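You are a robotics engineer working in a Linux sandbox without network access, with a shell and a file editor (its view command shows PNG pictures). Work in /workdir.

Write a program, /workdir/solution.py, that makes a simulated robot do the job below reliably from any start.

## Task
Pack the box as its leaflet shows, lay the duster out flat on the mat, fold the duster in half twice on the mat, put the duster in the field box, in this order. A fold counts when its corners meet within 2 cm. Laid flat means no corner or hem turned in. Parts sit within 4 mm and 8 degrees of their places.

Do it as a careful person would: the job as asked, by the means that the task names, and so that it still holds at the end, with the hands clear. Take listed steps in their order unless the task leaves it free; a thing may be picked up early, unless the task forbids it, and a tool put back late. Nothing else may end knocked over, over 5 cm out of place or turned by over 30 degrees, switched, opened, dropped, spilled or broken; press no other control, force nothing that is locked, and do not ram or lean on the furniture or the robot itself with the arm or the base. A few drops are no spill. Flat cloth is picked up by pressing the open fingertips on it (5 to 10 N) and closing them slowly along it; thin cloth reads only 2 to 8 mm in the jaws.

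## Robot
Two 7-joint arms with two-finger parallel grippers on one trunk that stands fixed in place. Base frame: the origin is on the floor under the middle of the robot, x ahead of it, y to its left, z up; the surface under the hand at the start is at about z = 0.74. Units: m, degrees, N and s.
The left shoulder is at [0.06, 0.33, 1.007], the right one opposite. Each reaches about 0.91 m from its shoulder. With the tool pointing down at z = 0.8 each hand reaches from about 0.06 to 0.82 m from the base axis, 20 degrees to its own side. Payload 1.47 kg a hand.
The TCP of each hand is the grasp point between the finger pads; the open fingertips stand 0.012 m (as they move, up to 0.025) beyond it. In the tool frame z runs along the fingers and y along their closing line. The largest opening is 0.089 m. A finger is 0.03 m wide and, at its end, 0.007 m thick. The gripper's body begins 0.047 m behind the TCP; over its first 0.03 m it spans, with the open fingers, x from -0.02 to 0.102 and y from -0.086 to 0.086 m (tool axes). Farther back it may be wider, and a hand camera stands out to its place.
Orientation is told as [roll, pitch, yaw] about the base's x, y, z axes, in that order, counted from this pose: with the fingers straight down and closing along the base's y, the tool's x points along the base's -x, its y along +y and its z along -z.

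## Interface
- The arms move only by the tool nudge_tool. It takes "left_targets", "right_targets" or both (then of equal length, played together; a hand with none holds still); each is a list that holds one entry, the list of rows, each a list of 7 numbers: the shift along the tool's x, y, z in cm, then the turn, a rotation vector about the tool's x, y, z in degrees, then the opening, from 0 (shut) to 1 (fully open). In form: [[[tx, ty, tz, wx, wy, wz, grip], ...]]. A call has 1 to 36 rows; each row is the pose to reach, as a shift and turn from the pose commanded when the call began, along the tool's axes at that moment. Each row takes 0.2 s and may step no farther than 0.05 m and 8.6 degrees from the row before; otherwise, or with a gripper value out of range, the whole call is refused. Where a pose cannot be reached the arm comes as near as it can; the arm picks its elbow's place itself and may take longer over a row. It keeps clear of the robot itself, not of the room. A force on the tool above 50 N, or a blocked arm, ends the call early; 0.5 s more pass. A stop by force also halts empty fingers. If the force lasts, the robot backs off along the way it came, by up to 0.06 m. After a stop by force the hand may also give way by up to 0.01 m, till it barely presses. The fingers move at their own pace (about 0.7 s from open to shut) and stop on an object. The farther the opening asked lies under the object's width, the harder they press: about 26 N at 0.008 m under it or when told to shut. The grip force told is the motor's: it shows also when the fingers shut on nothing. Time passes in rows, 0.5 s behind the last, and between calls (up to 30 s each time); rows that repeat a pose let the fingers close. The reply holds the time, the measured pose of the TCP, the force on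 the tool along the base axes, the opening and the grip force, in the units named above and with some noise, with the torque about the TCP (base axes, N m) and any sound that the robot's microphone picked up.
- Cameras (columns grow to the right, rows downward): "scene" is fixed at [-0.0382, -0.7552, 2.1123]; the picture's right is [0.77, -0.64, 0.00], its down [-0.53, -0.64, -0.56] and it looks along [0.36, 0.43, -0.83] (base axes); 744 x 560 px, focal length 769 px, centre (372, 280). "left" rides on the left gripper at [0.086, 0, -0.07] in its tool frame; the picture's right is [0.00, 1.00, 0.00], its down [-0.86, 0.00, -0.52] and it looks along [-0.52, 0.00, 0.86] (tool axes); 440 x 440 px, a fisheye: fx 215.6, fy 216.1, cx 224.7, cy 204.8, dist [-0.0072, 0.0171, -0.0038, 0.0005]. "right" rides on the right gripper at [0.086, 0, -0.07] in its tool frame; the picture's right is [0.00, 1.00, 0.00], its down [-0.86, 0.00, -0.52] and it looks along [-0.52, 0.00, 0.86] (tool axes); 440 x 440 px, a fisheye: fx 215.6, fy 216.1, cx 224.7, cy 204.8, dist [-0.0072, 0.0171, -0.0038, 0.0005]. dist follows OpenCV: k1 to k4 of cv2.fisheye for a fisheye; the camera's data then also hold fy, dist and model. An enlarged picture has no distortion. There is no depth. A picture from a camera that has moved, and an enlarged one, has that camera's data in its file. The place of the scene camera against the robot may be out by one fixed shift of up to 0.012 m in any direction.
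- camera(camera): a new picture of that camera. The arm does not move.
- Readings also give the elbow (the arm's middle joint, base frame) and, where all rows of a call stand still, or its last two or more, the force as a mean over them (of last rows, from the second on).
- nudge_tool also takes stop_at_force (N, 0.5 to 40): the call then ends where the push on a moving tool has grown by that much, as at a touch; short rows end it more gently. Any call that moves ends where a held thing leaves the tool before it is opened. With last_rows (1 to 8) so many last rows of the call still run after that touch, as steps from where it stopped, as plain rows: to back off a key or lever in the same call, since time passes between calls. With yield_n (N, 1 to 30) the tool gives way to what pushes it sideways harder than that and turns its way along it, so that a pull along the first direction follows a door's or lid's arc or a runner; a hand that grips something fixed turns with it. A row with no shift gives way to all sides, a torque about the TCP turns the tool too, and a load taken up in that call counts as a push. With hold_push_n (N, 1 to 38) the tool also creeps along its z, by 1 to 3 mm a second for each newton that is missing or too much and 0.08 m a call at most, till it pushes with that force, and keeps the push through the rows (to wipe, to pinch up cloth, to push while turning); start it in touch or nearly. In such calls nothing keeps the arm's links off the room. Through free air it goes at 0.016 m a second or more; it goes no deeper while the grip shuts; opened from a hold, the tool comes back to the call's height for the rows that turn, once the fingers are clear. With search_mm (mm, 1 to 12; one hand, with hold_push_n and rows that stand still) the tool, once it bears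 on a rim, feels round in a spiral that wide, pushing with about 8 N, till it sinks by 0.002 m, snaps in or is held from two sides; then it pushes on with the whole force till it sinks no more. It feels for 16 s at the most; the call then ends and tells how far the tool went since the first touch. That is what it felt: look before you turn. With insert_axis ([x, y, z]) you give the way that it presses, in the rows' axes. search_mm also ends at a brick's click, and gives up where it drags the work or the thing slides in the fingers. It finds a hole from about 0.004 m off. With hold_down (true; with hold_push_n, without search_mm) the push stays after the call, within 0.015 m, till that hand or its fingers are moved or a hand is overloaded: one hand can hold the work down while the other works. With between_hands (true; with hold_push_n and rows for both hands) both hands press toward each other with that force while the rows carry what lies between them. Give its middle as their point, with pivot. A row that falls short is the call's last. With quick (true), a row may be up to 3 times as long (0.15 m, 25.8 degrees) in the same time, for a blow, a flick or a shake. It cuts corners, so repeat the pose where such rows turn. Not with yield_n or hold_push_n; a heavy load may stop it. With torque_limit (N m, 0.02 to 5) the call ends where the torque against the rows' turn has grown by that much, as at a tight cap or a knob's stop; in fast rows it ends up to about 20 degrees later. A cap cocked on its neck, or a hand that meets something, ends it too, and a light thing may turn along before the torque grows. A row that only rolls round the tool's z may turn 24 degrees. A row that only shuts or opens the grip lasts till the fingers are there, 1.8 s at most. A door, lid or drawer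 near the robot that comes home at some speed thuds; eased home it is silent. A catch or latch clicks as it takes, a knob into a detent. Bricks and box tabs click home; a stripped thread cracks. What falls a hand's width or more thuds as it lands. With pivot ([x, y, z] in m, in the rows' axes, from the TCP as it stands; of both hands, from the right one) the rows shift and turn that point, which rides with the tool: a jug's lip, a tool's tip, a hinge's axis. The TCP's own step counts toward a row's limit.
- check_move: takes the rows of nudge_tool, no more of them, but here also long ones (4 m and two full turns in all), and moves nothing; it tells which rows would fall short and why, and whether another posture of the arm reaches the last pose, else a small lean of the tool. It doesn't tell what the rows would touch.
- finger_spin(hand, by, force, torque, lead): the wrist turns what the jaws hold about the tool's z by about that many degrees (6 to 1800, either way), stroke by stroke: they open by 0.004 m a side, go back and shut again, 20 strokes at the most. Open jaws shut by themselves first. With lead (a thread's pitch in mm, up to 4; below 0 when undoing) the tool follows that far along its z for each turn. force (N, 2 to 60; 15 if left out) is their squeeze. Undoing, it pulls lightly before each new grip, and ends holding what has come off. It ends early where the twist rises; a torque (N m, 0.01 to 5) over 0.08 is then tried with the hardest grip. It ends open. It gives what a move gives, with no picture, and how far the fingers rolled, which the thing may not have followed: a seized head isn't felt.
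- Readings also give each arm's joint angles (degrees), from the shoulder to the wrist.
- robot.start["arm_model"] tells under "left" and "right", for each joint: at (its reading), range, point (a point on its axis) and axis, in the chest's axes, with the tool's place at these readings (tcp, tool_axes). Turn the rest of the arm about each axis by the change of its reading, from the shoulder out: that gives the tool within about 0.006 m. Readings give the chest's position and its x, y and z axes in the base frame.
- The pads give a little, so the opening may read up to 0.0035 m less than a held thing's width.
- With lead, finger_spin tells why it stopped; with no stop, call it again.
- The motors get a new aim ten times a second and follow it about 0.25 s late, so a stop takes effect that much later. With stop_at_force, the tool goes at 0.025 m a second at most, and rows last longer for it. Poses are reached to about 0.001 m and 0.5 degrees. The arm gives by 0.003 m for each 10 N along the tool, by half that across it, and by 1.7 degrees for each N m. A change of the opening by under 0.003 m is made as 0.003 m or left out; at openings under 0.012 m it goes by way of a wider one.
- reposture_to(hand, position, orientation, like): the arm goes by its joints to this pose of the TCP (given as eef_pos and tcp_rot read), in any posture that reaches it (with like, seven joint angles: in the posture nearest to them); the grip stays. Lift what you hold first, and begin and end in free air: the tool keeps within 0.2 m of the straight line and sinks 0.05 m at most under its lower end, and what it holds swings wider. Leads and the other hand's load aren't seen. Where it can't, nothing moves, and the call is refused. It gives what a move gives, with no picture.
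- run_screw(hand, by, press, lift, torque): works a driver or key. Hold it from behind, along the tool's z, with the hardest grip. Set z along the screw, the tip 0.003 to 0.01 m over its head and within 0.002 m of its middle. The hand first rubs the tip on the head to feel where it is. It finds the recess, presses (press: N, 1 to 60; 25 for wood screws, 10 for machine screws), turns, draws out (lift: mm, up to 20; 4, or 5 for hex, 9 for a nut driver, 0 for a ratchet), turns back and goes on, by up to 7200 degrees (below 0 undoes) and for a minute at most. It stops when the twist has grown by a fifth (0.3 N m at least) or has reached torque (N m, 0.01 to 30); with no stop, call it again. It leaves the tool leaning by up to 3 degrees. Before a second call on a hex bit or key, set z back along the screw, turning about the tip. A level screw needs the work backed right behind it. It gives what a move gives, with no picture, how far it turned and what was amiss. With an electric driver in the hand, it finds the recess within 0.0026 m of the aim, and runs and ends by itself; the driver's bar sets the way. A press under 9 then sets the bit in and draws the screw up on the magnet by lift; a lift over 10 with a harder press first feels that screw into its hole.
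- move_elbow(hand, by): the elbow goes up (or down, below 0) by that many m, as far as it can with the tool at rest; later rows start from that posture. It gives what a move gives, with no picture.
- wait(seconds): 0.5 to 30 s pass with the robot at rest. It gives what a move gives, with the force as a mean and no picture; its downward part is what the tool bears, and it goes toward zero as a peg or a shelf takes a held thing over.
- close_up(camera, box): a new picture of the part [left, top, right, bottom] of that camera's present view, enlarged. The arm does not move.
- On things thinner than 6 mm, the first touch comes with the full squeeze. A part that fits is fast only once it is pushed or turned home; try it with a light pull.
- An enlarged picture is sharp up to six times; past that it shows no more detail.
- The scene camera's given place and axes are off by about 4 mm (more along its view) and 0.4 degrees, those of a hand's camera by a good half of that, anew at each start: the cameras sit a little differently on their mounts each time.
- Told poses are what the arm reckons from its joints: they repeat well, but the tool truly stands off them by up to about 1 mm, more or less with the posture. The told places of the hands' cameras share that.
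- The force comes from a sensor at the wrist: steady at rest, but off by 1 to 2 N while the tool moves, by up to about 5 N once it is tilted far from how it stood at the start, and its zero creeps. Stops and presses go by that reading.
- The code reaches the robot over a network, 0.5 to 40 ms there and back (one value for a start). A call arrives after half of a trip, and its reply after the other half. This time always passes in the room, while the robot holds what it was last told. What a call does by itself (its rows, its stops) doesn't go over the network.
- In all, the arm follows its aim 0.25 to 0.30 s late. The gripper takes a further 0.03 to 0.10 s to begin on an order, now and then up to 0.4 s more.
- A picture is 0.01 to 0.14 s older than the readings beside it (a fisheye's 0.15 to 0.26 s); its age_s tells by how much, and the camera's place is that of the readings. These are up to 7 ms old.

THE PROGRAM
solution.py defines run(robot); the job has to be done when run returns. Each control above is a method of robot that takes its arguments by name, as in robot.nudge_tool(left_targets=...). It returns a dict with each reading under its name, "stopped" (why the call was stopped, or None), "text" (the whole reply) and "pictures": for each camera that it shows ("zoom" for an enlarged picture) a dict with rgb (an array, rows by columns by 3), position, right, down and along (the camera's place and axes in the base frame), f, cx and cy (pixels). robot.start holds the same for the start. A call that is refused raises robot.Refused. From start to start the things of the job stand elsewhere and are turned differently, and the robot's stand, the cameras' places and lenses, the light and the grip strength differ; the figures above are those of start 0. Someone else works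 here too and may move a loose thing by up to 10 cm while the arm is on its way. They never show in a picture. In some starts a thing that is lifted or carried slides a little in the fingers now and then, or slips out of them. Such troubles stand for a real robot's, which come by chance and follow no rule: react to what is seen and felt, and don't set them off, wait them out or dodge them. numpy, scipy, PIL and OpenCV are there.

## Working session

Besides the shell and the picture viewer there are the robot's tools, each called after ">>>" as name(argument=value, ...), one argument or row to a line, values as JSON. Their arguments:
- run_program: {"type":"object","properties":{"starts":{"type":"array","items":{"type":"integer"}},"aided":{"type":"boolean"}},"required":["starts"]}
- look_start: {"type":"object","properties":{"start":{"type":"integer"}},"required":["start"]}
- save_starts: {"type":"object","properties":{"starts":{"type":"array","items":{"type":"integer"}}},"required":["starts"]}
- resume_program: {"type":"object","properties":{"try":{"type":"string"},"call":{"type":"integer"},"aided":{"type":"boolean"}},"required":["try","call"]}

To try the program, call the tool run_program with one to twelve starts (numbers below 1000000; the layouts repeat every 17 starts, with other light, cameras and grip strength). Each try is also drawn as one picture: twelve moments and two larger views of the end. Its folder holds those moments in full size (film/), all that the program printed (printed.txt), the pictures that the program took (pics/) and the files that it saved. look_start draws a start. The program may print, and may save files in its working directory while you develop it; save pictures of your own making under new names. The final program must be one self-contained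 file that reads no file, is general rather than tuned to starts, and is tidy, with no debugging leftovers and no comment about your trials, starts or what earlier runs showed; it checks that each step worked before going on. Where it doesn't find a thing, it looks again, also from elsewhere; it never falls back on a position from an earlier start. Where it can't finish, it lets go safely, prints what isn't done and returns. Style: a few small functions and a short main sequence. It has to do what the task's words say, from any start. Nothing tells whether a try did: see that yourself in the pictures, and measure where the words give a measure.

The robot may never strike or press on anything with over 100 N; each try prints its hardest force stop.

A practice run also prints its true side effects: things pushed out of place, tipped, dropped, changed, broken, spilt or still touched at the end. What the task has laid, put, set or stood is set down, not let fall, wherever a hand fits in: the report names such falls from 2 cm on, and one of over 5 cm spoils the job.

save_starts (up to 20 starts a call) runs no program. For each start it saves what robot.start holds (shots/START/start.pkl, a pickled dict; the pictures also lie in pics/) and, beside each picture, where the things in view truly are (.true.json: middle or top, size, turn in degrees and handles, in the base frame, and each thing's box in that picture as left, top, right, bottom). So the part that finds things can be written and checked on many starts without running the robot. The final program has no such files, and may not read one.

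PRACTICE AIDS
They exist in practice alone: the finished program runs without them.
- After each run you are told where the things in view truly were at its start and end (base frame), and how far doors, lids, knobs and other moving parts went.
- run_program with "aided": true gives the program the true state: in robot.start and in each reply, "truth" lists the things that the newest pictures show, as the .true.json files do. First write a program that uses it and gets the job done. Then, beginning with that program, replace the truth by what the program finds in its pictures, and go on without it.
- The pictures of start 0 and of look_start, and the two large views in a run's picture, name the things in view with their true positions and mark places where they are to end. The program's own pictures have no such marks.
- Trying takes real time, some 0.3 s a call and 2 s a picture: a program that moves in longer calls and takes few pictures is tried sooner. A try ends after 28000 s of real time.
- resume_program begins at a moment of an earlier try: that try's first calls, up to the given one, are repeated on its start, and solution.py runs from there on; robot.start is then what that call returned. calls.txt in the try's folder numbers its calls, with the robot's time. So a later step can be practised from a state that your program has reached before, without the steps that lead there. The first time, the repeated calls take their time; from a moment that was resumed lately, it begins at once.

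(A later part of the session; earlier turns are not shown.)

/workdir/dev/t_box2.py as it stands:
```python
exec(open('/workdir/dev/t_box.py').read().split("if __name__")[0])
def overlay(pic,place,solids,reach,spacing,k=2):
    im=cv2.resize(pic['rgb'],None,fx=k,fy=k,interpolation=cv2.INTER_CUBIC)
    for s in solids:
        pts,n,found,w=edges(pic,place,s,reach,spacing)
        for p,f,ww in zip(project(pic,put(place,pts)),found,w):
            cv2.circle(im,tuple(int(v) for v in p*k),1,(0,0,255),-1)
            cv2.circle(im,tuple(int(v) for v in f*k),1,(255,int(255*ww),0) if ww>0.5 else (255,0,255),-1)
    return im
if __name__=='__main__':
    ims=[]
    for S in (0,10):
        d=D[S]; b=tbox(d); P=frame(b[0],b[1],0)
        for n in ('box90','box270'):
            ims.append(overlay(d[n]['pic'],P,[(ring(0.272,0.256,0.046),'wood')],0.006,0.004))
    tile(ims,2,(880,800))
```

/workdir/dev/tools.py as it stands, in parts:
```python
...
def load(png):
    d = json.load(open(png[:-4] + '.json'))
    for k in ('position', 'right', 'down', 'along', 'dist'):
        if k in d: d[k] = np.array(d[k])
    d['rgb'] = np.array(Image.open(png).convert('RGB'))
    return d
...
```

```bash
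cd /workdir; cat dev/cloth.py
```

```text
# ---------------------------------------------------------------- handling the duster

LOW = TABLE + 0.024                 # height of the TCP with the shut fingertips on the table
UP = np.array([0, 0, 1, 0, 0, 0, 0.0])
ONE_LAYER, TWO_LAYERS = 0.0017, 0.0021


def square(centre, half, z=TABLE):
    return [[centre[0] + a * half[0], centre[1] + b * half[1], z] for a in (-1, 0, 1) for b in (-1, 0, 1)]


def retreat(opening):
    """How far the fingertips draw back as they open."""
    return 0.013 * opening ** 3


class Nip:
    """A pinch that shuts on a point, along a heading. If it pushes, the finger ahead stands still and the other does the way."""

    def __init__(self, point, heading, yaw, opening=0.5, push=False, leans=(0, 0)):
        self.point, self.heading, self.opening, self.push, self.leans = point, heading, opening, push, leans
        self.yaw = yaw + wrap(heading + 90 - yaw, 180)

    def at(self, shut):
        lean = np.interp(shut, np.linspace(0, 1, len(self.leans)), self.leans)
        opening = self.opening * (1 - shut)
        back = self.push * opening * FULL_OPEN / 2 + (LOW - TABLE) * np.radians(lean)
        return pose([*(self.point - back * unit(self.heading)), LOW + 0.003 - retreat(opening)], self.yaw, lean * unit(self.heading), opening)


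def tip_nip(tip, heading, yaw, depth=0.037, opening=0.5, leans=(0, 0)):
    """Pushes a tip of the cloth up against the finger that stands `depth` behind it."""
    return Nip(tip + depth * unit(heading), heading, yaw, opening, True, leans)


def aim(point, yaw, lean=(0, 0), grip=0.0, finger=0):
    """The pose that puts the middle of the fingertips, or the pad of one finger (-1 or 1), at a point."""
    return pose(np.asarray(point) - orient(yaw, lean) @ [0, finger * grip * FULL_OPEN / 2, LOW - TABLE - retreat(grip)], yaw, lean, grip)


def shifted(q, heading, by, up=0.0):
    return q + [*(by * unit(heading)), up, 0, 0, 0, 0]


def opening_from(q, heading, stages):
    """Poses that open the hand while one fingertip stays and the other goes along the heading."""
    return [shifted(q, heading, t * FULL_OPEN / 2, -retreat(t)) + [0, 0, 0, 0, 0, 0, t] for t in stages]


class Strip:
    """The folded duster as seen from two opposite sides, in whose mean the camera's errors cancel."""

    def __init__(self, views, size):
        a, b = (view.fit(size, free=True) for view in views)
        self.along = wrap(a.angle + wrap(b.angle - a.angle, 180) / 2, 180)
        self.rect = Rect(*(a.centre + b.centre) / 2, self.along, *(a.size + b.size) / 2)
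        self.rims = [(view.rim - rect.centre) @ self.rect.axes.T for view, rect in zip(views, (a, b))]
        self.stray = min(abs(rect.outside(view.rim)).max() for view, rect in zip(views, (a, b)))

    def middle(self, side, beyond):
        """The point this far beyond the middle of the right (0) or the left (1) long side."""
        rim, sign, half = np.vstack(self.rims), 2 * side - 1, self.rect.size / 2
        ends = [rim[(end * rim[:, 0] > 0.8 * half[0]) & (abs(rim[:, 1]) < half[1] - 0.02)] for end in (-1, 1)]
        u = np.mean([np.polyval(np.polyfit(end[:, 1], end[:, 0], 1), sign * half[1]) for end in ends])
        v = np.median(rim[(abs(rim[:, 0] - u) < 0.03) & (sign * rim[:, 1] > 0), 1])
        return self.rect.centre + [u, v + sign * beyond] @ self.rect.axes


class Duster:
    def __init__(self, arms, mat):
        self.arms, self.mat = arms, np.asarray(mat)
        self.y = max(0.03, mat[1] - 0.025)
        self.plan = Plan(self.mat + [0.03, 0], (0.33, 0.36), TABLE + 0.004)
        self.allowed = self.plan.points[..., 1] > mat[1] - 0.312

    # ---- looking

    def parked(self, hand):
        return pose([0.55, self.mat[1] + 0.32, 1.02] if hand == 'left' else [0.42, self.mat[1] - 0.38, 1.02], 180, grip=1)

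    def viewpoint(self, hand, centre, height, yaw=None):
        yaw = 180 + 90 * SIDE[hand] if yaw is None else yaw
        return reaching(hand, [*(centre - 0.04 * unit(yaw)), height], yaw, 1)

    def look(self, hand, centre, half):
        return Outline(self.arms.zoom(hand, square(centre, half)), self.plan, self.allowed)

    def survey(self, centre=None, half=(0.29, 0.31), height=1.12, yaw=None):
        centre = self.mat + [0.02, 0] if centre is None else centre
        self.arms.move({'left': [self.viewpoint('left', centre, height, yaw)], 'right': [self.parked('right')]}, quick=True)
        return self.look('left', centre, half)

    def measure(self, centre, size):
        """The duster's rectangle, as the mean of two opposite views in which the camera's errors cancel, and how far its outline strays."""
        half = [np.hypot(*size) / 2 + 0.02] * 2
        turns = (90, 270) if self.arms.now('left')[3] < 180 else (270, 90)
        views = [self.survey(centre, half, 0.9 + size[0] / 2, yaw) for yaw in turns]
        strip = Strip(views, size)
        show('measure', draw(views[1], rect=strip.rect)[100:600, 100:640])  # debug
        note('MEASURE', strip.rect.centre, strip.rect.size, round(strip.along, 1), 'stray', round(strip.stray, 4))  # debug
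        return strip

    def hang_length(self, holder):
        arms = self.arms
        top = arms.pos(holder) + (LOW - TABLE) * arms.axes(holder)[:, 2]
        pic = arms.picture(OTHER[holder])
        across = unit(bearing(top - pic['position']) + 90)
        u, z = np.meshgrid(np.arange(-0.13, 0.13, 0.002), np.arange(top[2], TABLE - 0.06, -0.002))
        points = np.dstack([top[0] + u * across[0], top[1] + u * across[1], z])
        mask = largest(sample(pic, points, yellowness(pic['rgb'])) > 0.13)
        return max(0.22, top[2] - z[mask].min(initial=top[2]))

    # ---- pinching, carrying and letting go

    def in_reach(self, hand, q):
        """Whether the hand can work in this pose, clear of its own shoulder and of what stands round the mat."""
        body = hull(q) - self.mat
        by_the_parts = body[:, 0].min() < 0.04 and body[:, 0].max() > -0.05
        # Close to its shoulder an arm swings its elbow out, the left one toward the wall beside the mat.
        closest = max(0.21, 0.275 - 0.5 * self.mat[1]) if hand == 'left' else 0.21
        return (q[0] > 0.215 and abs(q[1] - self.mat[1]) < 0.29 and body[:, 0].max() < 0.285
                and not (by_the_parts and body[:, 1].min() < -0.325)
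                and dist(q[:2], SHOULDER[hand][:2]) > closest and wrist_span(hand, [*q[:2], 0.86]) < 0.645)

    def carry(self, ways, holders, **options):
        arrived = self.arms.move(ways, **options)
        if any(self.arms.width(h) < 0.0008 for h in holders):
            raise Trouble('the duster slipped')
        if not arrived and 'stop_at_force' not in options:
            raise Trouble('a hand was stopped on its way')

    def lift_off(self, hands):
        self.arms.move({h: [self.arms.now(h) + 0.09 * UP] for h in hands})

    def touch(self, poses, force):
        if not all(self.in_reach(h, q) for h, q in poses.items()):
            raise Trouble('the place is out of reach')
        self.carry({h: [q + 0.09 * UP] for h, q in poses.items()}, (), quick=True)
        self.carry({h: [q + 0.02 * UP, q] for h, q in poses.items()}, ())
        self.arms.send({h: [q] * 4 for h, q in poses.items()}, hold_push_n=force)

    def rub(self, nips, stages, force):
        """Works the fingers along the cloth under a light press."""
        sunk = {h: self.arms.pos(h)[2] - nip.at(round(stages[0]))[2] for h, nip in nips.items()}
        self.arms.send({h: [nip.at(t) + [*(0.0006 * (i % 2) * (not nip.push) * unit(nip.yaw)), sunk[h], 0, 0, 0, 0] for i, t in enumerate(stages)]
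                        for h, nip in nips.items()}, hold_push_n=force)

    def pinch(self, nips, force=6):
        """Pinches the cloth; tells which hands came up empty."""
        self.touch({h: nip.at(0) for h, nip in nips.items()}, force)
        self.rub(nips, np.r_[np.linspace(0.1, 1, 10), 1], force)
        note('widths', {h: self.arms.width(h) for h in nips})  # debug
        return [h for h in nips if self.arms.width(h) < ONE_LAYER]

    def unpinch(self, nips):
        """Lets go by the reverse of the pinch, which draws the pleat flat again."""
        self.arms.send({h: [nip.at(1)] * 4 for h, nip in nips.items()}, hold_push_n=5)
        self.rub(nips, np.linspace(0.85, 0, 8), 5)
        self.lift_off(nips)

    def take(self, hands, find):
        """Pinches the tips that find(hand) names as (point, inward heading, yaw), trying deeper after a miss."""
        for depth, opening, force in ((0.037, 0.5, 6), (0.042, 0.55, 10), (0.055, 0.5, 8)):
            hands = self.pinch({h: tip_nip(*find(h), depth, opening) for h in hands}, force)
            if not hands:
                return
            self.arms.move({h: [self.arms.now(h) + 0.03 * UP] for h in hands})
        raise Trouble('the pinch does not take')

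    def release(self, hands, gap=0.17):
        arms = self.arms
        arms.move({h: [arms.but(h, grip=arms.width(h) / FULL_OPEN + gap)] for h in hands})
        arms.move({h: [arms.now(h) + 0.09 * UP] for h in hands}, step=0.03)

    def plough(self, outward, hover):
        """Lets go of corners: opens outward under a light press, then strokes the pleat out just above the cloth."""
        arms = self.arms
        arms.send({h: [arms.now(h) - 0.004 * UP] * 4 for h in outward}, hold_push_n=3)
        arms.send({h: [arms.now(h) + [*(unit(b) * t * FULL_OPEN / 2), -retreat(t), 0, 0, 0, t] for t in (0.1, 0.17, 0.25, 0.32, 0.4, 0.4)]
                   for h, b in outward.items()}, hold_push_n=3)
        strokes = {h: arms.now(h) + hover * UP for h in outward}
        for h, q in strokes.items():
            ends = (q + [*(d * unit(outward[h])), 0, 0, 0, 0, 0] for d in (0.055, 0.045, 0.035, 0.025, 0.015))
            strokes[h] = [q, next((end for end in ends if self.in_reach(h, end)), q)]
        arms.move(strokes, step=0.007)
        self.lift_off(outward)

    def let_go(self):
        """Sets down whatever the hands still hold."""
        arms = self.arms
        full = [h for h in HANDS if arms.grip[h] < 0.05 and arms.width(h) > 0.0008]
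        for h in set(HANDS) - set(full):
            arms.move({h: [arms.but(h, [*arms.pos(h)[:2], max(arms.pos(h)[2], 0.95)], grip=0.5), self.parked(h)]})
        if full:
            arms.move({h: [arms.but(h, [0.45, self.y + 0.11 * SIDE[h], LOW + 0.02], lean=(0, 0))] for h in full})
            self.release(full)

    def pair(self, legs, width, yaws):
        """Ways for both hands, `width` apart, through legs of (middle, height, bearing of their line)."""
        return {h: [reaching(h, [*(middle + SIDE[h] * width / 2 * unit(line)), LOW + height], yaws[h]) for middle, height, line in legs]
                for h in HANDS}

    def hoist(self, middle, height, line, yaws):
        """Lifts the cloth as it lies between the hands, and carries it to hang at this place; returns their distance."""
        left, right = (self.arms.now(h) for h in HANDS)
        width, was = dist(left[:2], right[:2]) + 0.003, line + wrap(bearing(left - right) - line)
        first = np.clip((left + right)[:2] / 2, [0.33, self.y - 0.1], [0.58, self.y + 0.1])
        ways = {h: [] for h in HANDS}
        for t in np.linspace(0, 1, 2 + int(abs(line - was) / 12)):
            turned = {h: q[3] + (yaws[h] - q[3]) * t for h, q in zip(HANDS, (left, right))}
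            for h, way in self.pair([(first + (middle - first) * t, height, was + (line - was) * t)], width, turned).items():
                ways[h] += way
        self.carry(ways, HANDS, step=0.035)
        return width

    def stretch(self, middle, height, span, yaws):
        """Hangs the cloth from both hands and pulls it taut from about this span; returns the true span."""
        place = [(middle, height, 90)]
        self.carry(self.pair(place, span - 0.03, yaws), HANDS, step=0.04)
        self.carry(self.pair(place, span + 0.07, yaws), HANDS, step=0.003, stop_at_force=2.0)
        note('stretched', round(span, 3), round(dist(self.arms.pos('left'), self.arms.pos('right')), 3))  # debug
        return dist(self.arms.pos('left')[:2], self.arms.pos('right')[:2]) - 0.006

    def lay(self, start, end, hang, width, yaws, line=90):
        """Lowers the hanging cloth while drawing it out on the mat."""
        way = unit(bearing(end - start))
        self.carry(self.pair([(start, hang + 0.005, line), (start + 0.06 * way, hang - 0.025, line),
                              (end - 0.035 * way, 0.02, line), (end, 0.005, line)], width, yaws), HANDS, step=0.025)

    def runway(self, hang):
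        """The near and the far end of the hands' way when they lay out cloth that hangs this long."""
        return np.array([np.interp(hang, (0.29, 0.38), (0.31, 0.245)), self.y]), np.array([0.65, self.y])

    # ---- laying out flat

    def grab(self, outline, middle):
        """Takes the duster with one hand, by a tip or in its middle."""
        spots = [(p + 0.025 * unit(heading), angle * 0.001 - dist(p, outline.centre) + 5 * max(0, p[0] - 0.64))
                 for p, heading, angle in outline.tips(widest=170)] + [(outline.centre, -1 if middle else 1)]
        choices = [(cost + 0.2 * wrist_span(h, [*p, 0.87]), h, Nip(p, 0, 180 + 20 * SIDE[h], 0.6)) for p, cost in spots for h in HANDS]
        choices = [c for c in choices if self.in_reach(c[1], c[2].at(0))]
        if not choices:
            raise Trouble('the duster lies out of reach')
        _, hand, nip = min(choices, key=lambda c: c[0])
        show('heap', draw(outline, [nip.point]))  # debug
        self.arms.move({OTHER[hand]: [self.parked(OTHER[hand])]}, quick=True)
        if self.pinch({hand: nip}, 8):
            raise Trouble('the pinch does not take')
        return hand

    def trail(self, holder):
        """Hangs the duster from one hand, draws its lowest tip out on the mat and takes that with the other hand."""
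        arms, picker, s = self.arms, OTHER[holder], SIDE[holder]
        top = np.array([0.46, self.mat[1] - 0.06 * s, 1.29])
        watch = pose([0.45, self.mat[1] - 0.36 * s, 1.04], 180 - 90 * s, (0, 28 * s), 1)
        self.carry({holder: [reaching(holder, (arms.pos(holder) + top) / 2, arms.now(holder)[3]), reaching(holder, top, 180)],
                    picker: [watch]}, [holder])
        length = self.hang_length(holder)
        note('hang', length)  # debug
        a = [0.46, top[1], min(top[2], LOW + length + 0.03)]
        b = [0.46, self.mat[1] + 0.25 * s, max(LOW + length - 0.15, 0.8)]
        view = self.viewpoint(picker, np.array([0.46, self.mat[1] - 0.14 * s]), 1.04)
        self.carry({holder: [reaching(holder, p, 180) for p in (a, b)], picker: [watch, view]}, [holder], step=0.035)

        def find(_):
            arms.move({picker: [view]}, quick=True)
            o = self.look(picker, [0.46, self.mat[1] + 0.02 * s], (0.17, 0.19))
            end = o.rim[np.argmax(np.linalg.norm(o.rim - b[:2], axis=1) * (s * (o.rim[:, 1] - b[1]) < 0))]
            tip = next((t for t in o.tips() if dist(t[0], end) < 0.02), (end, bearing(b[:2] - end)))
            show('trail', draw(o, [tip[0]]))  # debug
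            return tip[0], tip[1], 180
        self.take([picker], find)
        return length

    def third_corner(self):
        """With the cloth laid out double along its diagonal, a corner next to the one that the left hand holds."""
        held = self.arms.pos('left')[:2]
        self.arms.move({'right': [self.viewpoint('right', np.array([0.45, self.y - 0.07]), 1.12)]}, quick=True)
        o = self.look('right', [0.45, self.y], (0.22, 0.27))
        tips = [t for t in o.tips() if t[0][0] > held[0] + 0.1 and 0.24 < dist(t[0], held) < 0.43]
        show('W', draw(o, [t[0] for t in tips]))  # debug
        if not tips:
            raise Trouble('no third corner shows')
        tip = min(tips, key=lambda t: abs(dist(t[0], held) - 0.375) + 0.0005 * abs(t[2] - 90))
        return tip[0], tip[1], 270

    def unfurl(self, holder):
        """Finds two opposite corners by hanging, then a third, and draws the duster out by the side between them."""
        arms = self.arms
        for enough in (0.475, 0.475, 0.45, 0.43, 0):
            length = self.trail(holder)
            if length > enough:
                break
            self.carry({holder: [arms.but(holder, [*arms.pos(holder)[:2], LOW + 0.03], lean=(0, 0))]}, HANDS)
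            self.release([holder])
            holder = OTHER[holder]
        yaws, (near, far) = dict.fromkeys(HANDS, 180), self.runway(0.29)
        self.lay(far, near, 0.24, self.stretch(far, 0.27, length - 0.06, yaws), yaws)
        self.release(['right'], 0.45)
        self.take(['right'], lambda _: self.third_corner())
        span = dist(arms.pos('left')[:2], arms.pos('right')[:2])
        hang, yaws = 0.29 if span > 0.3 else 0.38, {'left': 225, 'right': 315}
        width = self.stretch(far, hang + 0.025, span, yaws)
        # Turning the other face down once lets a half that rides on top fall open.
        self.carry(self.pair([(near, 0.07, 90), (near + [0.03, 0], hang + 0.04, 90), (far, hang + 0.025, 90)], width, yaws), HANDS, step=0.04)
        self.lay(far, self.runway(hang)[0], hang, width, yaws)
        self.plough({h: 135 * SIDE[h] for h in HANDS}, 0.002)

    def holds(self, outline, flip):
        """Ways to take the duster by a side, as (flaw, {hand: (tip, heading, yaw)}, the hands' turns, hanging length, way of laying)."""
        for flaw, p, q, length in outline.sides():
            facing = wrap(bearing(q - p) - 90)
            near = abs(facing) > 125
            skew = wrap(facing - 180 * near)
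            tips, turns = {}, {}
            for h, tip in zip(HANDS, (p, q) if near else (q, p)):
                heading = skew - SIDE[h] * (45 if near else 135)
                turns[h] = flip * SIDE[h] * (90 if near else -90) - skew
                ends = [[x, self.y + SIDE[h] * length / 2] for x in (0.27, 0.65)]
                yaws = [y for y in heading + 90 + 180 * np.arange(-2, 4) if self.in_reach(h, tip_nip(tip, heading, y).at(0))]
                strains = {y: max(wrist_turn(h, tip, y), *(wrist_turn(h, e, y + turns[h]) for e in ends)) for y in yaws}
                if strains and min(strains.values()) < 155:
                    tips[h] = (tip, heading, min(strains, key=strains.get))
            if len(tips) == 2 and abs(skew) < 110:
                yield flaw, tips, turns, 0.29 if length > 0.35 else 0.38, -1 if near != flip else 1

    def redraw(self, tips, turns, hang, way):
        """Hangs the duster by the two corners of a side and draws it out again."""
        self.take(HANDS, tips.get)
        yaws = {h: self.arms.now(h)[3] + turns[h] for h in HANDS}
        start, end = self.runway(hang)[::way]
        self.lay(start, end, hang, self.hoist(start, hang + 0.03, 90, yaws), yaws)
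        self.plough({h: SIDE[h] * (90 - 45 * way) for h in HANDS}, 0.002)

    def iron(self, outline, rect):
        """Sets the shut fingers behind untidy corners, two at a time, and sweeps one finger out over each."""
        arms = self.arms
        for inward in ((135, 45) if rect.centre[0] > 0.46 else (45, 135)):
            poses, sweeps, worst = {}, {}, 0
            for h in HANDS:
                u = unit(wrap(rect.angle, 90) - SIDE[h] * inward)
                corner = min(rect.corners(), key=lambda c: c @ u)
                gap = dist(corner, outline.nearest(corner))
                depth, worst = np.clip(2 * gap + 0.03, 0.075, 0.14), max(worst, gap)
                for yaw in (180 + 20 * SIDE[h], 180 + 110 * SIDE[h], 180 - 70 * SIDE[h]):
                    end = Nip(corner + 0.03 * u, bearing(u), yaw).at(1)
                    if h not in poses and self.in_reach(h, end) and wrist_turn(h, end, end[3]) < 155:
                        poses[h], sweeps[h] = Nip(corner + depth * u, bearing(u), yaw).at(1), u * (0.03 - depth)
            if poses and (worst > 0.006 or outline.area < 0.985 * DUSTER.prod()):
                self.touch(poses, 4)
                arms.send({h: [arms.now(h) + [*(sweeps[h] * t), -retreat(t), 0, 0, 0, t] for t in np.r_[np.linspace(0.15, 1, 13), 1]]
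                           for h in poses}, hold_push_n=4)
                self.lift_off(poses)

    def lay_flat(self, last=None):
        """Works on the duster until it shows its whole outline; returns its rectangle."""
        redraws = 0
        for attempt in range(14):
            try:
                outline = self.survey()
                share = outline.area / DUSTER.prod()
                rect = outline.fit(DUSTER, free=share > 0.96)
                gap, stray = outline.corner_gaps(rect).max(), abs(rect.outside(outline.rim)).max()
                report(self, outline, rect, str(last))  # debug
                if last != 'misplaced' and share > 0.975 and stray < 0.01 and gap < (0.011 if last == 'ironed' else 0.008):
                    return rect
                if self.arms.state['time_s'] > CAP: break  # debug
                was, last = last, 'failed'
                hold = min(self.holds(outline, redraws % 3 == 2), key=lambda c: c[0], default=None)
                if share > 0.93 and was not in ('ironed', 'misplaced'):
                    self.iron(outline, rect)
                    last = 'ironed'
                elif hold and share > 0.6 and was != 'failed':
                    redraws += 1
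                    note('HOLD', round(hold[0], 3), hold[2:])  # debug
                    show('hold', draw(outline, [t[0] for t in hold[1].values()])[40:640, 60:660])  # debug
                    self.redraw(*hold[1:])
                    last = 'redrawn'
                else:
                    self.unfurl(self.grab(outline, attempt % 2))
                    last = 'unfurled'
            except Trouble as trouble:
                note('TROUBLE', trouble)  # debug
                self.let_go()
        raise Trouble('the duster does not lie flat')

    # ---- folding

    def check_fold(self, centre, size):
        strip = self.measure(centre, size)
        meet(self.arms, 'fold', strip.rect)  # debug
        if False and (strip.stray > 0.018 or (abs(strip.rect.size - size) > 0.016).any()):
            raise Trouble('the edges of the fold do not meet')
        return strip

    def first_fold(self, rect):
        """Lifts the duster by both ends of its long middle line and lays the hanging halves down together."""
        for force in (6, 10, 14):
            rect = self.measure(rect.centre, DUSTER).rect
            line = 55 + wrap(rect.angle - 55, 180)
            ends = {h: rect.centre + SIDE[h] * (rect.size[0] / 2 - 0.014) * unit(line) for h in HANDS}
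            nips = {h: Nip(ends[h], line + 90, line + 180) for h in HANDS}
            if not self.in_reach('left', nips['left'].at(0)):
                nips['left'] = Nip(ends['left'], line + 90, line)
            if not self.pinch(nips, force):
                break
            self.unpinch(nips)
        else:
            raise Trouble('the pinch does not take')
        centre, way = np.array([0.457, max(0.02, self.mat[1] - 0.1)]), unit(102)
        yaws, start = {h: nip.yaw - line + 12 for h, nip in nips.items()}, centre - 0.145 * way
        self.lay(start, centre + 0.06 * way, 0.135, self.hoist(start, 0.16, 12, yaws), yaws, 12)
        self.release(HANDS)
        return self.check_fold(centre, DUSTER * [1.01, 0.51])

    def pinch_strip(self, strip, hover):
        """Pinches the middle of the crease and, pushing the upper layer's edge aside, that of the lower layer at the open side."""
        arms = self.arms
        nips = {'left': Nip(strip.middle(1, -0.012), strip.along, strip.along + 270), 'right': Nip(strip.middle(0, -0.001), strip.along, strip.along + 90)}
        left, right = (nips[h].at(0) for h in HANDS)
        beside = shifted(right, strip.along - 90, 0.025)
        self.carry({'left': [left + 0.09 * UP], 'right': [beside + 0.09 * UP]}, (), quick=True)
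        self.carry({'left': [left + 0.02 * UP], 'right': [beside + 0.02 * UP, beside]}, ())
        arms.send({'right': [beside] * 5}, hold_push_n=2.5)
        rise = (arms.pos('right')[2] - beside[2] + hover) * UP
        note('TOUCH', arms.pos('right')[2], arms.force('right'))  # debug
        arms.send({'right': [beside + 0.008 * UP]})
        arms.move({'right': [beside + rise, right + rise]}, step=0.005)
        side(arms, 'in', ['right'])  # debug
        arms.move({'left': [left]})
        arms.send({'left': [left] * 4, 'right': [arms.now('right')] * 4}, hold_push_n=7)
        self.rub(nips, np.r_[np.linspace(0.1, 1, 10), 1], 7)
        side(arms, 'pinched')  # debug
        return nips

    def second_fold(self, strip):
        """Lifts the strip by its middle and lays the hanging halves down together."""
        nips = self.pinch_strip(strip, 0.003)
        spots = {'left': nips['left'].point, 'right': nips['right'].point - 0.011 * unit(strip.along + 90)}
        way = lambda legs: {h: [pose([*(spots[h] + u * unit(strip.along)), LOW + z], nips[h].yaw) for u, z in legs] for h in HANDS}
        self.carry(way([(0, 0.09), (0, 0.2), (0.12, 0.2)]), HANDS, step=0.028)
        side(self.arms, 'hang', box=(90, 60, 360, 330))  # debug
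        self.carry(way([(0.12, 0.185), (0.045, 0.14), (-0.015, 0.09), (-0.105, 0.025), (-0.14, 0.008)]), HANDS, step=0.025)
        side(self.arms, 'down', box=(90, 60, 360, 330))  # debug
        self.release(HANDS)
        return self.check_fold(strip.rect.centre - 0.04 * unit(strip.along), DUSTER * 0.51)

    def stow(self, strip, bay):
        arms, rect = self.arms, strip.rect
        along = wrap(rect.angle, 180)
        arms.move({'left': [self.parked('left')]}, quick=True)
        p = rect.centre - (rect.size[0] / 2 - 0.006) * unit(along)
        if self.pinch({'right': Nip(p + 0.024 * unit(along), along, 90, 0.55, True)}, 8):
            raise Trouble('the pinch does not take')
        c = rect.centre + 0.03 * unit(along)
        way = [pose([*(c + dist(c, arms.pos('right')[:2]) * unit(180 + a)), 0.82], 90 + a) for a in np.linspace(along, 98, 7)]
        over = lambda y, z, lean=10: pose([bay[0], bay[1] + y, z], 188, (lean, 0))
        self.carry({'right': way + [over(0.2, 0.84, 0), over(0.12, 0.85), over(0, 0.85)]}, ['right'], step=0.025)
        self.carry({'right': [over(-0.06, 0.83), over(-0.088, 0.779)]}, ['right'], step=0.015)
        self.release(['right'])
        arms.move({'right': [self.viewpoint('right', np.array(bay), 1.0, 90)]}, quick=True)
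        show('end', arms.zoom('right', square(bay, (0.14, 0.16)))['rgb'])  # debug
```

```bash
cd /workdir; cat dev/see.py; cat dev/debug.py; cat dev/main_cloth.py; cat dev/t_box5.py; cat dev/p1.py
```

```text
# ---------------------------------------------------------------- seeing the duster

DUSTER = np.array([0.410, 0.311])


def yellowness(rgb):
    r, g, b = cv2.split(cv2.GaussianBlur(rgb.astype(np.float32), (0, 0), 0.8))
    return np.where(g > 0.6 * r, (np.minimum(r, g) - b) / (r + g + b + 15), 0).astype(np.float32)


def largest(mask):
    labels, n = ndimage.label(mask)
    return ndimage.binary_fill_holes(labels == 1 + np.argmax(np.bincount(labels.ravel())[1:])) if n else mask


class Rect:
    """A level rectangle: its middle, the bearing of its first side, and its two side lengths."""

    def __init__(self, x, y, angle, length, width):
        self.centre, self.angle, self.size = np.array([x, y]), angle, np.array([length, width])
        self.axes = np.array([unit(angle), unit(angle + 90)])

    def at(self, a, b):
        """The point at these shares (-1 to 1) of the half sides."""
        return self.centre + (np.array([a, b]) * self.size / 2) @ self.axes

    def outside(self, points):
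        """How far the points lie outside the rim; negative inside."""
        return (abs((points - self.centre) @ self.axes.T) - self.size / 2).max(-1)

    def corners(self):
        return np.array([self.at(a, b) for a, b in ((1, 1), (-1, 1), (-1, -1), (1, -1))])


class Outline:
    """The outline of the yellow cloth in a picture, laid on a level plan."""

    def __init__(self, pic, plan, allowed=True):
        self.image = sample(pic, plan.points)
        self.plan = plan
        rough = largest(ndimage.binary_opening((sample(pic, plan.points, yellowness(pic['rgb'])) > 0.13) & allowed, iterations=2))
        if rough.sum() * plan.res ** 2 < 0.003:
            raise Trouble('the duster is not in sight')
        tint = self.image.astype(np.float32) @ np.float32([0.5, 0.5, -1])
        core = ndimage.binary_erosion(rough, iterations=7)
        level = cv2.GaussianBlur(tint * core, (0, 0), 10) / (cv2.GaussianBlur(np.float32(core), (0, 0), 10) + 1e-6)
        self.mask = largest(core | rough & (tint > 0.5 * level))
        self.area = self.mask.sum() * plan.res ** 2
        self.centre = plan.xy(np.argwhere(self.mask).mean(0)[::-1])
        raw = max(cv2.findContours(self.mask.astype(np.uint8), cv2.RETR_EXTERNAL, cv2.CHAIN_APPROX_NONE)[0], key=len)
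        raw = ndimage.gaussian_filter1d(plan.xy(raw[:, 0]), 1.5, axis=0, mode='wrap')
        arc = np.r_[0, np.cumsum(np.linalg.norm(np.diff(raw, axis=0), axis=1))]
        self.rim = np.stack([np.interp(np.arange(0, arc[-1], 0.001), arc, raw[:, i]) for i in (0, 1)], 1)
        if cv2.contourArea(np.float32(self.rim), oriented=True) < 0:
            self.rim = self.rim[::-1]

    def nearest(self, p):
        return self.rim[np.argmin(np.linalg.norm(self.rim - p, axis=1))]

    def tips(self, span=30, widest=135):
        """Convex bends of the outline as (point, inward bearing, angle), sharpest first."""
        ahead, behind = (np.roll(self.rim, -k, 0) - self.rim for k in (span, -span))
        first = np.degrees(np.arctan2(ahead[:, 1], ahead[:, 0]))
        angle = (np.degrees(np.arctan2(behind[:, 1], behind[:, 0])) - first) % 360
        peaks = np.flatnonzero((angle == ndimage.minimum_filter1d(angle, span + 1, mode='wrap')) & (angle < widest))
        return [(self.rim[i], first[i] + angle[i] / 2, angle[i]) for i in sorted(peaks, key=lambda i: angle[i])]

    def sides(self):
        """Pairs of tips that may end a side of the cloth, as (flaw, first tip, second tip, full length), counterclockwise."""
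        tips = [(np.argmin(np.linalg.norm(self.rim - p, axis=1)), p, angle) for p, _, angle in self.tips(widest=150)]
        for (i, p, a), (j, q, b) in itertools.permutations(tips, 2):
            bow = (np.roll(self.rim, -i, 0)[:(j - i) % len(self.rim)] - p) @ unit(bearing(q - p) - 90)
            if 0.24 < dist(p, q) < 0.44 and bow.max() < 0.06:
                length = DUSTER[int(dist(p, q) < 0.335)]
                yield abs(dist(p, q) - length) + 0.5 * bow.max() - 0.3 * bow.min() + 0.0006 * (abs(a - 92) + abs(b - 92)), p, q, length

    def fit(self, size, free=False):
        """The rectangle of this size (if free: of about this size) that the most of the outline follows."""
        rim, trials = self.rim[::4], []
        for angle in range(0, 180, 2):
            axes = np.array([unit(angle), unit(angle + 90)])
            lo, hi = np.percentile(rim @ axes.T, [4, 96], axis=0) + [size / 2, -size / 2]
            trials += [[*(np.array([a, b]) @ axes), angle, *size] for a in (lo[0], hi[0]) for b in (lo[1], hi[1])]
        start = min(trials, key=lambda t: abs(np.clip(Rect(*t).outside(rim), -0.015, 0.04)).mean())
        n = 5 if free else 3
        best = optimize.least_squares(lambda v: Rect(*v, *start[n:]).outside(rim), start[:n], loss='cauchy',
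                                      f_scale=0.003, x_scale=[1, 1, 200, 1, 1][:n]).x
        return Rect(*best, *start[n:])

    def corner_gaps(self, rect):
        return np.array([dist(c, self.nearest(c)) for c in rect.corners()])
import time as _time
np.set_printoptions(precision=3, suppress=True, linewidth=250)
_T0 = _time.time()
_LOG = open('log.txt', 'w')
def _things(r):
    t = r.get('truth')
    return [] if t is None else t['things'] if isinstance(t, dict) else t
def _find(r, name):
    return [t for t in _things(r) if t['name'] == name]
_n = [0]
def note(*w):
    if w[0] == 'sent':
        r = w[1]
        extra = [l[:150] for l in r['text'].split('\n') if not l.startswith(('time_s', 'left_', 'right_', 'chest', 'left joints allow', 'right joints allow', 'stops so far'))]
        s = f"  [{_time.time()-_T0:.0f}s sim {r['time_s']}] {w[2]} rows " + ' | '.join(f"{h[0]} {r[h+'_eef_pos']} {r[h+'_tcp_rot']} F {r[h+'_force']} w {r[h+'_gripper_width']} e {np.round(r[h+'_elbow'],2).tolist()} q7 {r[h+'_joint angles'][6]:.0f}" for h in HANDS) + (f'\n  NOTE {extra}' if extra else '')
    elif w[0] == 'picture':
        d = _find(w[1], 'duster')
        s = "  picture" + (f" TRUTH {d[0]['own_corners']} open {d[0]['lies_open']} top {d[0]['top_z']}" if d else '')
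    else:
        s = ' '.join(str(v) for v in w)
    _LOG.write(s + '\n'); _LOG.flush()
def show(name, im):
    _n[0] += 1
    cv2.imwrite(f'dbg{_n[0]:02d}_{name}.png', im[..., ::-1] if im.ndim == 3 else im)
def resumed(robot):
    if 'left' not in (robot.start.get('pictures') or {}):
        pics = {c: robot.camera(camera=c)['pictures'][c] for c in HANDS}
        robot.start['pictures'] = pics
def jaws(arms, h, name, r=0.045):
    A = arms.axes(h); p = arms.pos(h)
    pts = [p + A @ [0, b * r, 0.015 + c * r] for b in (-1, 1) for c in (-1, 1)]
    cam = lens(arms, h); uv = project(cam, np.array([p + A @ [0, 0, 0.015]]))[0]; k = int(r / 0.12 * 216)
    reply = arms.robot.close_up(camera=h, box=[int(np.clip(v, 0, 440)) for v in (uv[0] - k, uv[1] - k, uv[0] + k, uv[1] + k)])
    note('picture', reply)
    show(name + h[0], reply['pictures']['zoom']['rgb'])
def spot(arms, h, p, name, r=0.05):
    pic = arms.zoom(h, [[p[0] + a * r, p[1] + b * r, TABLE] for a in (-1, 1) for b in (-1, 1)])
    show(name + h[0], pic['rgb'])
def draw(o, marks=(), rect=None):
    im = o.image.copy()
    px = lambda p: tuple(int(v) for v in ((np.asarray(p[:2]) - o.plan.origin) / o.plan.res)[::-1])
    for p in marks:
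        cv2.circle(im, px(p), 7, (255, 0, 0), 2)
    if rect is not None:
        for p in rect.corners():
            cv2.circle(im, px(p), 2, (0, 0, 255), -1)
    return im[::-1, ::-1]
def variant(robot, n, salt=0):
    return int(abs(np.asarray(robot.start['pictures']['scene']['position']).sum()) * 1e4 // (1 + 6 * salt)) % n
def layout(robot):
    T = {0: [0.694, 0.086], 1: [0.592, 0.066], 2: [0.619, 0.193], 3: [0.666, 0.005], 4: [0.688, 0.021], 5: [0.691, 0.079], 6: [0.652, 0.01], 7: [0.58, 0.056], 8: [0.673, 0.103], 9: [0.575, 0.004], 10: [0.607, 0.083], 11: [0.612, 0.044], 13: [0.625, 0.031], 14: [0.607, 0.072], 15: [0.614, 0.017], 16: [0.622, 0.074]}
    c = _find(robot.start, 'duster')[0]['centre'][:2]
    return min(T, key=lambda k: dist(T[k], c))
def truth_of(arms):
    return _find(arms.robot.close_up(camera='left', box=[0, 0, 440, 440]), 'duster') or _find(arms.robot.close_up(camera='right', box=[0, 0, 440, 440]), 'duster')
def report(d, o, rect, name):
    C = sorted(rect.corners(), key=lambda c: (c[0] < rect.centre[0], c[1] < rect.centre[1]))
    show(name, draw(o, rect=rect)[40:640, 60:660])
    T = truth_of(d.arms)
    note('REPORT', name, round(d.arms.state['time_s']), 's share', round(o.area / DUSTER.prod(), 3), 'off', round(1000 * abs(rect.outside(o.rim)).max()), 'gaps', [round(1000 * dist(c, o.nearest(c))) for c in C],
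         *(('true', [round(1000 * min(dist(c, t[:2]) for t in T[0]['own_corners'])) - 6 for c in C], T[0]['lies_open'], T[0]['top_z']) if T else ()))
def meet(arms, name, rect=None):
    T = truth_of(arms)
    if T:
        C = np.array(T[0]['own_corners']); D = np.linalg.norm(C[:, None] - C, axis=2) * 1000
        note('STAGE', name, round(arms.state['time_s']), 's', *(() if rect is None else (rect.size.round(3),)), 'd', sorted(int(v) for v in D[np.triu_indices(4, 1)] if v < 200), 'top', T[0]['top_z'], 'open', T[0]['lies_open'])
        note('corners', name, C.tolist())
def side(arms, name, hands=HANDS, box=(125, 110, 325, 310)):
    ims = []
    for h in hands:
        reply = arms.robot.close_up(camera=h, box=list(box))
        ims.append(reply['pictures']['zoom']['rgb'])
    T = _find(reply, 'duster')
    note('SIDE', name, {h: arms.width(h) for h in HANDS}, T and T[0]['own_corners'])
    show(name, np.hstack(ims))


CAP = 260
def run(robot):
    arms = Arms(robot)
    mat = np.array(_find(robot.start, 'mat')[0]['top'][:2])
    d = Duster(arms, mat)
    rect = d.second_fold(d.first_fold(d.lay_flat()))
    d.stow(rect, [0.343, mat[1] - 0.445])
    meet(arms, 'stowed')
exec(open('/workdir/dev/t_box2.py').read().rsplit("if __name__",1)[0])
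SLOTS=[(0.0982,0.034,0.024),(0.0541,0.034,0.024),(0.005,0.03,0.03),(-0.0492,0.036,0.036),(-0.0993,0.048,0.016)]
rim=[(ring(0.272,0.256,0.046),'wood')]
foam=[(ring(0.0572,0.244,0.046,centre=(0.1016,0)),'dark')]
slots=[(ring(a+0.002,b+0.002,0.04,centre=(0.1016,y)),None) for y,a,b in SLOTS]
ST=[(0.006,rim+foam),(0.003,foam+slots),(0.0015,rim+foam+slots),(0.0008,rim+foam+slots)]
V=[];M={}
for S,d in D.items():
    b=tbox(d); P=frame(b[0],b[1],0)
    arr=lambda v,pic:(remounted(pic,v[3:]),moved(P,[v[0],v[1],0],[0,0,v[2]]))
    for names in (('box90','box270'),('box90','late')):
        pics=[d[n]['pic'] for n in names]
        v,q=fit_edges(pics,ST,arr,[0.02,0.02,5,.003,.003,.003,.25,.25,.25],0.003)
        print(S,v*[1e3,1e3,1,1e3,1e3,1e3,1,1,1],round(q,2))
    V.append(v*[1e3,1e3,1,1e3,1e3,1e3,1,1,1]); M[S]=(v[3:],arr(v,pics[0])[1])
print(np.mean(V,0),np.std(V,0))
pickle.dump(M,open('/workdir/tmp/mounts.pkl','wb'))
for n in ('box90','late','strip90a','strip90b','strip270a','strip270b'):
  print(n)
  for name,s in zip(['rim','foam',1,2,3,4,5],rim+foam+slots):
    R={}
    for S,d in D.items():
        pic=remounted(d[n]['pic'],M[S][0]); P=M[S][1]
        pts,nn,found,w=edges(pic,P,s,0.0015,0.002)
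        miss=((found-project(pic,put(P,pts)))*nn).sum(1)*1e3
        uv=project(pic,put(P,pts)); w=w*((uv>8)&(uv<np.array(pic['rgb'].shape[1::-1])-8)).all(1)
        c=s[0].mean(0); h=abs(s[0]-c).max(0); rel=(pts-c)[:,:2]/h[:2]
        for key,m in (('x+',rel[:,0]>0.999),('x-',rel[:,0]<-0.999),('y+',rel[:,1]>0.999),('y-',rel[:,1]<-0.999)):
            if (m&(w>0.3)).sum()>4: R.setdefault(key,[]).append(np.median(miss[m&(w>0.3)]))
    if R: print(' ',name,' '.join(f'{k} {np.median(v):+.2f}±{np.std(v):.2f}' for k,v in R.items()))


import pickle
CAP = 0
def run(robot):
    arms = Arms(robot)
    T = {'things': [t for t in _things(robot.start)]}
    data = {}
    def keep(name, cam, pts=None):
        note('keep', name)
        if pts is None:
            reply = robot.camera(camera=cam); pic = reply['pictures'][cam]
        else:
            pic = arms.zoom(cam, pts)
        data[name] = dict(pic=pic, pos=arms.pos(cam), axes=arms.axes(cam))
        if pts is None:
            T['things'] += _things(reply)
    view = lambda h, c, z, yaw: reaching(h, [*(np.array(c) - 0.05 * unit(yaw)), z], yaw, 1)
    arms.aim_camera({'right': view('right', [0.52, -0.39], 1.14, 90), 'left': view('left', [0.48, 0.07], 1.2, 270)})
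    keep('all', 'right'); keep('mat', 'left')
    keep('allz', 'right', square([0.5, -0.41], (0.28, 0.22)))
    keep('matz', 'left', square([0.48, 0.07], (0.32, 0.4)))
    box = [t for t in T['things'] if t['name'] == 'field box' and 'centre' in t][0]['centre']
    parts = {}
    for t in T['things']:
        if t['name'] in ('flight pack', 'glue bottle', 'propeller tube', 'cell checker'):
            parts[tuple(np.round(t['centre'][:2], 2))] = t
    keep('partsz', 'right', square([0.6, box[1] - 0.01], (0.14, 0.2), 0.82))
    for yaw in (90, 270):
        arms.aim_camera({'right': view('right', [box[0] + 0.1, box[1]], 0.99, yaw)})
        keep(f'box{yaw}', 'right', square(box, (0.15, 0.14), 0.786))
        keep(f'strip{yaw}a', 'right', square([box[0] + 0.1, box[1] + 0.06], (0.05, 0.075), 0.786))
        keep(f'strip{yaw}b', 'right', square([box[0] + 0.1, box[1] - 0.06], (0.05, 0.075), 0.786))
    arms.state = robot.wait(seconds=1)
    keep('late', 'right', square(box, (0.15, 0.14), 0.786))
    for k, t in enumerate(parts.values()):
        yaw = 180 + wrap(t['yaw'] - 180, 180) if t['name'] != 'cell checker' else 180 + np.clip(wrap(t['yaw']), -150, 120)
        if t['centre'][0] > 0.66 and abs(yaw - 180) < 50: yaw = 100
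        arms.aim_camera({'right': pose([*t['centre'][:2], 0.93], yaw, grip=(t['size'][1] + 0.012) / FULL_OPEN)})
        c = t['centre']
        keep(f'part{k}', 'right', [[c[0] + a * 0.035, c[1] + b * 0.035, z] for a in (-1, 1) for b in (-1, 1) for z in (0.74, t['foot_top_z'][1])])
        data[f'part{k}']['truth'] = t
        keep(f'full{k}', 'right')
    data['things'] = T['things']
    pickle.dump(data, open('data.pkl', 'wb'))
```

View /workdir/start0/pics/000_scene.png

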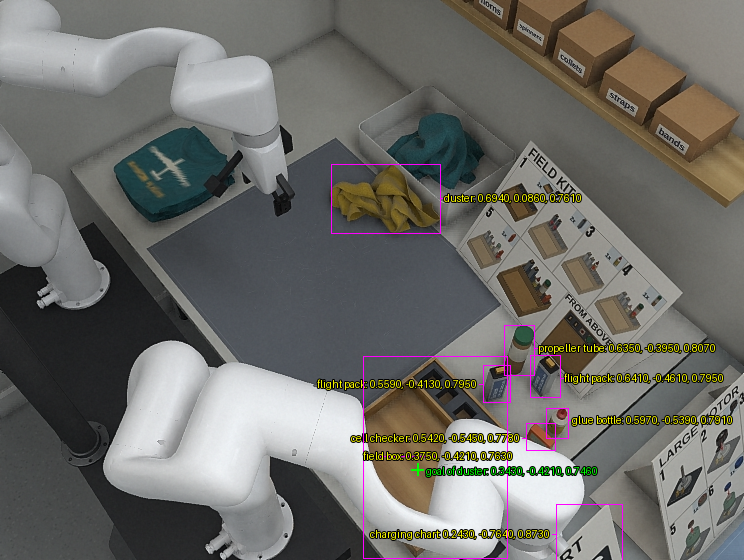

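```bash
cd /workdir; python3 - <<'E'
import json,glob,numpy as np
for S in [0,1,2,3,4,5,6,7,8,9,10,11,13,14,15,16]:
    T={}
    for f in glob.glob(f'shots/{S}/pics/*.true.json'):
        d=json.load(open(f)); th=d['things'] if isinstance(d,dict) else d
        for t in th:
            k=(t['name'],tuple(np.round(t.get('centre',t.get('top'))[:2],2)))
            T[k]=t
    print('S',S)
    for k,t in T.items():
        if k[0] in ('flight pack','glue bottle','propeller tube','cell checker') or 'leaflet' in k[0] or k[0]=='field box' and 'centre' in t:
            print('   ',k[0],t.get('centre',t.get('top')),t.get('yaw'),t.get('size') if 'leaf' in k[0] else '')
E
```

```text
S 0
    flight pack [0.559, -0.413, 0.795] 65.0 
    flight pack [0.641, -0.461, 0.795] 174.0 
    glue bottle [0.597, -0.539, 0.791] -156.0 
    propeller tube [0.635, -0.395, 0.807] -169.0 
    cell checker [0.542, -0.545, 0.778] 3.0 
    field box [0.375, -0.421, 0.763] -90.0 
S 1
    flight pack [0.572, -0.334, 0.795] -120.0 
    flight pack [0.675, -0.358, 0.795] 35.0 
    glue bottle [0.562, -0.432, 0.791] 102.0 
    propeller tube [0.646, -0.458, 0.807] 151.0 
    cell checker [0.619, -0.533, 0.778] 120.0 
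    field box [0.375, -0.421, 0.763] -90.0 
S 2
    flight pack [0.556, -0.217, 0.795] -31.0 
    flight pack [0.603, -0.375, 0.795] -69.0 
    glue bottle [0.565, -0.317, 0.791] 136.0 
    propeller tube [0.665, -0.21, 0.807] 82.0 
    cell checker [0.558, -0.449, 0.778] 124.0 
    field box [0.375, -0.321, 0.763] -90.0 
S 3
    flight pack [0.554, -0.442, 0.795] -119.0 
    flight pack [0.633, -0.552, 0.795] -25.0 
    glue bottle [0.626, -0.492, 0.791] 41.0 
    propeller tube [0.604, -0.364, 0.807] 176.0 
    cell checker [0.622, -0.287, 0.778] -72.0 
    field box [0.375, -0.421, 0.763] -90.0 
S 4
    flight pack [0.573, -0.399, 0.795] -76.0 
    flight pack [0.629, -0.392, 0.795] -90.0 
    glue bottle [0.649, -0.498, 0.791] 60.0 
    propeller tube [0.657, -0.307, 0.807] -171.0 
    cell checker [0.582, -0.488, 0.778] 131.0 
    field box [0.375, -0.421, 0.763] -90.0 
    field box leaflet [0.861, -0.318, 0.873] -95.0 [0.42, 0.193, 0.265]
S 5
    flight pack [0.581, -0.298, 0.795] -87.0 
    flight pack [0.652, -0.301, 0.795] -133.0 
    glue bottle [0.556, -0.403, 0.791] -24.0 
    propeller tube [0.652, -0.373, 0.807] -107.0 
    cell checker [0.589, -0.534, 0.778] 133.0 
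    field box [0.375, -0.421, 0.763] -90.0 
    field box leaflet [0.847, -0.354, 0.873] -98.0 [0.42, 0.193, 0.265]
S 6
    flight pack [0.563, -0.31, 0.795] 49.0 
    flight pack [0.556, -0.393, 0.795] 65.0 
    glue bottle [0.686, -0.542, 0.791] -160.0 
    propeller tube [0.649, -0.461, 0.807] 117.0 
    cell checker [0.677, -0.316, 0.778] -128.0 
    field box [0.375, -0.421, 0.763] -90.0 
S 7
    flight pack [0.472, -0.585, 0.795] -90.0 
    flight pack [0.597, -0.318, 0.795] 163.0 
    glue bottle [0.671, -0.346, 0.791] 14.0 
    propeller tube [0.554, -0.459, 0.807] 107.0 
    cell checker [0.664, -0.404, 0.778] 81.0 
    field box [0.375, -0.421, 0.763] -90.0 
S 8
    flight pack [0.686, -0.327, 0.795] -131.0 
    flight pack [0.547, -0.287, 0.795] 8.0 
    glue bottle [0.567, -0.233, 0.791] 123.0 
    propeller tube [0.64, -0.191, 0.807] -92.0 
    cell checker [0.679, -0.441, 0.778] 87.0 
    field box [0.375, -0.321, 0.763] -90.0 
S 9
    flight pack [0.635, -0.551, 0.795] 59.0 
    flight pack [0.504, -0.59, 0.795] -6.0 
    glue bottle [0.565, -0.504, 0.791] -115.0 
    propeller tube [0.555, -0.348, 0.807] 18.0 
    cell checker [0.601, -0.406, 0.778] 90.0 
    field box [0.375, -0.421, 0.763] -90.0 
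S 10
    flight pack [0.562, -0.365, 0.795] 36.0 
    flight pack [0.653, -0.39, 0.795] -30.0 
    glue bottle [0.546, -0.492, 0.791] 172.0 
    propeller tube [0.584, -0.287, 0.807] -164.0 
    cell checker [0.676, -0.285, 0.778] 1.0 
    field box [0.375, -0.371, 0.763] -90.0 
    field box leaflet [0.858, -0.288, 0.873] -93.0 [0.42, 0.193, 0.265]
S 11
    flight pack [0.565, -0.413, 0.795] 140.0 
    flight pack [0.63, -0.5, 0.795] -115.0 
    glue bottle [0.603, -0.306, 0.791] 177.0 
    propeller tube [0.642, -0.443, 0.807] 72.0 
    cell checker [0.551, -0.535, 0.778] -132.0 
    field box [0.375, -0.421, 0.763] -90.0 
S 13
    flight pack [0.55, -0.445, 0.795] -122.0 
    flight pack [0.637, -0.526, 0.795] -45.0 
    glue bottle [0.576, -0.573, 0.791] 91.0 
    propeller tube [0.627, -0.343, 0.807] 84.0 
    cell checker [0.632, -0.464, 0.778] -45.0 
    field box [0.375, -0.421, 0.763] -90.0 
S 14
    flight pack [0.612, -0.393, 0.795] 9.0 
    flight pack [0.591, -0.238, 0.795] 98.0 
    glue bottle [0.561, -0.406, 0.791] 103.0 
    propeller tube [0.614, -0.47, 0.807] 176.0 
    cell checker [0.616, -0.285, 0.778] -98.0 
    field box [0.375, -0.371, 0.763] -90.0 
S 15
    flight pack [0.558, -0.376, 0.795] 163.0 
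    flight pack [0.67, -0.433, 0.795] 2.0 
    glue bottle [0.695, -0.307, 0.791] 88.0 
    propeller tube [0.64, -0.329, 0.807] -62.0 
    cell checker [0.545, -0.591, 0.778] 18.0 
    field box [0.375, -0.421, 0.763] -90.0 
S 16
    flight pack [0.552, -0.423, 0.795] -77.0 
    flight pack [0.62, -0.469, 0.795] 43.0 
    glue bottle [0.632, -0.526, 0.791] 77.0 
    propeller tube [0.649, -0.312, 0.807] 134.0 
    cell checker [0.557, -0.355, 0.778] -84.0 
    field box [0.375, -0.421, 0.763] -90.0 
```

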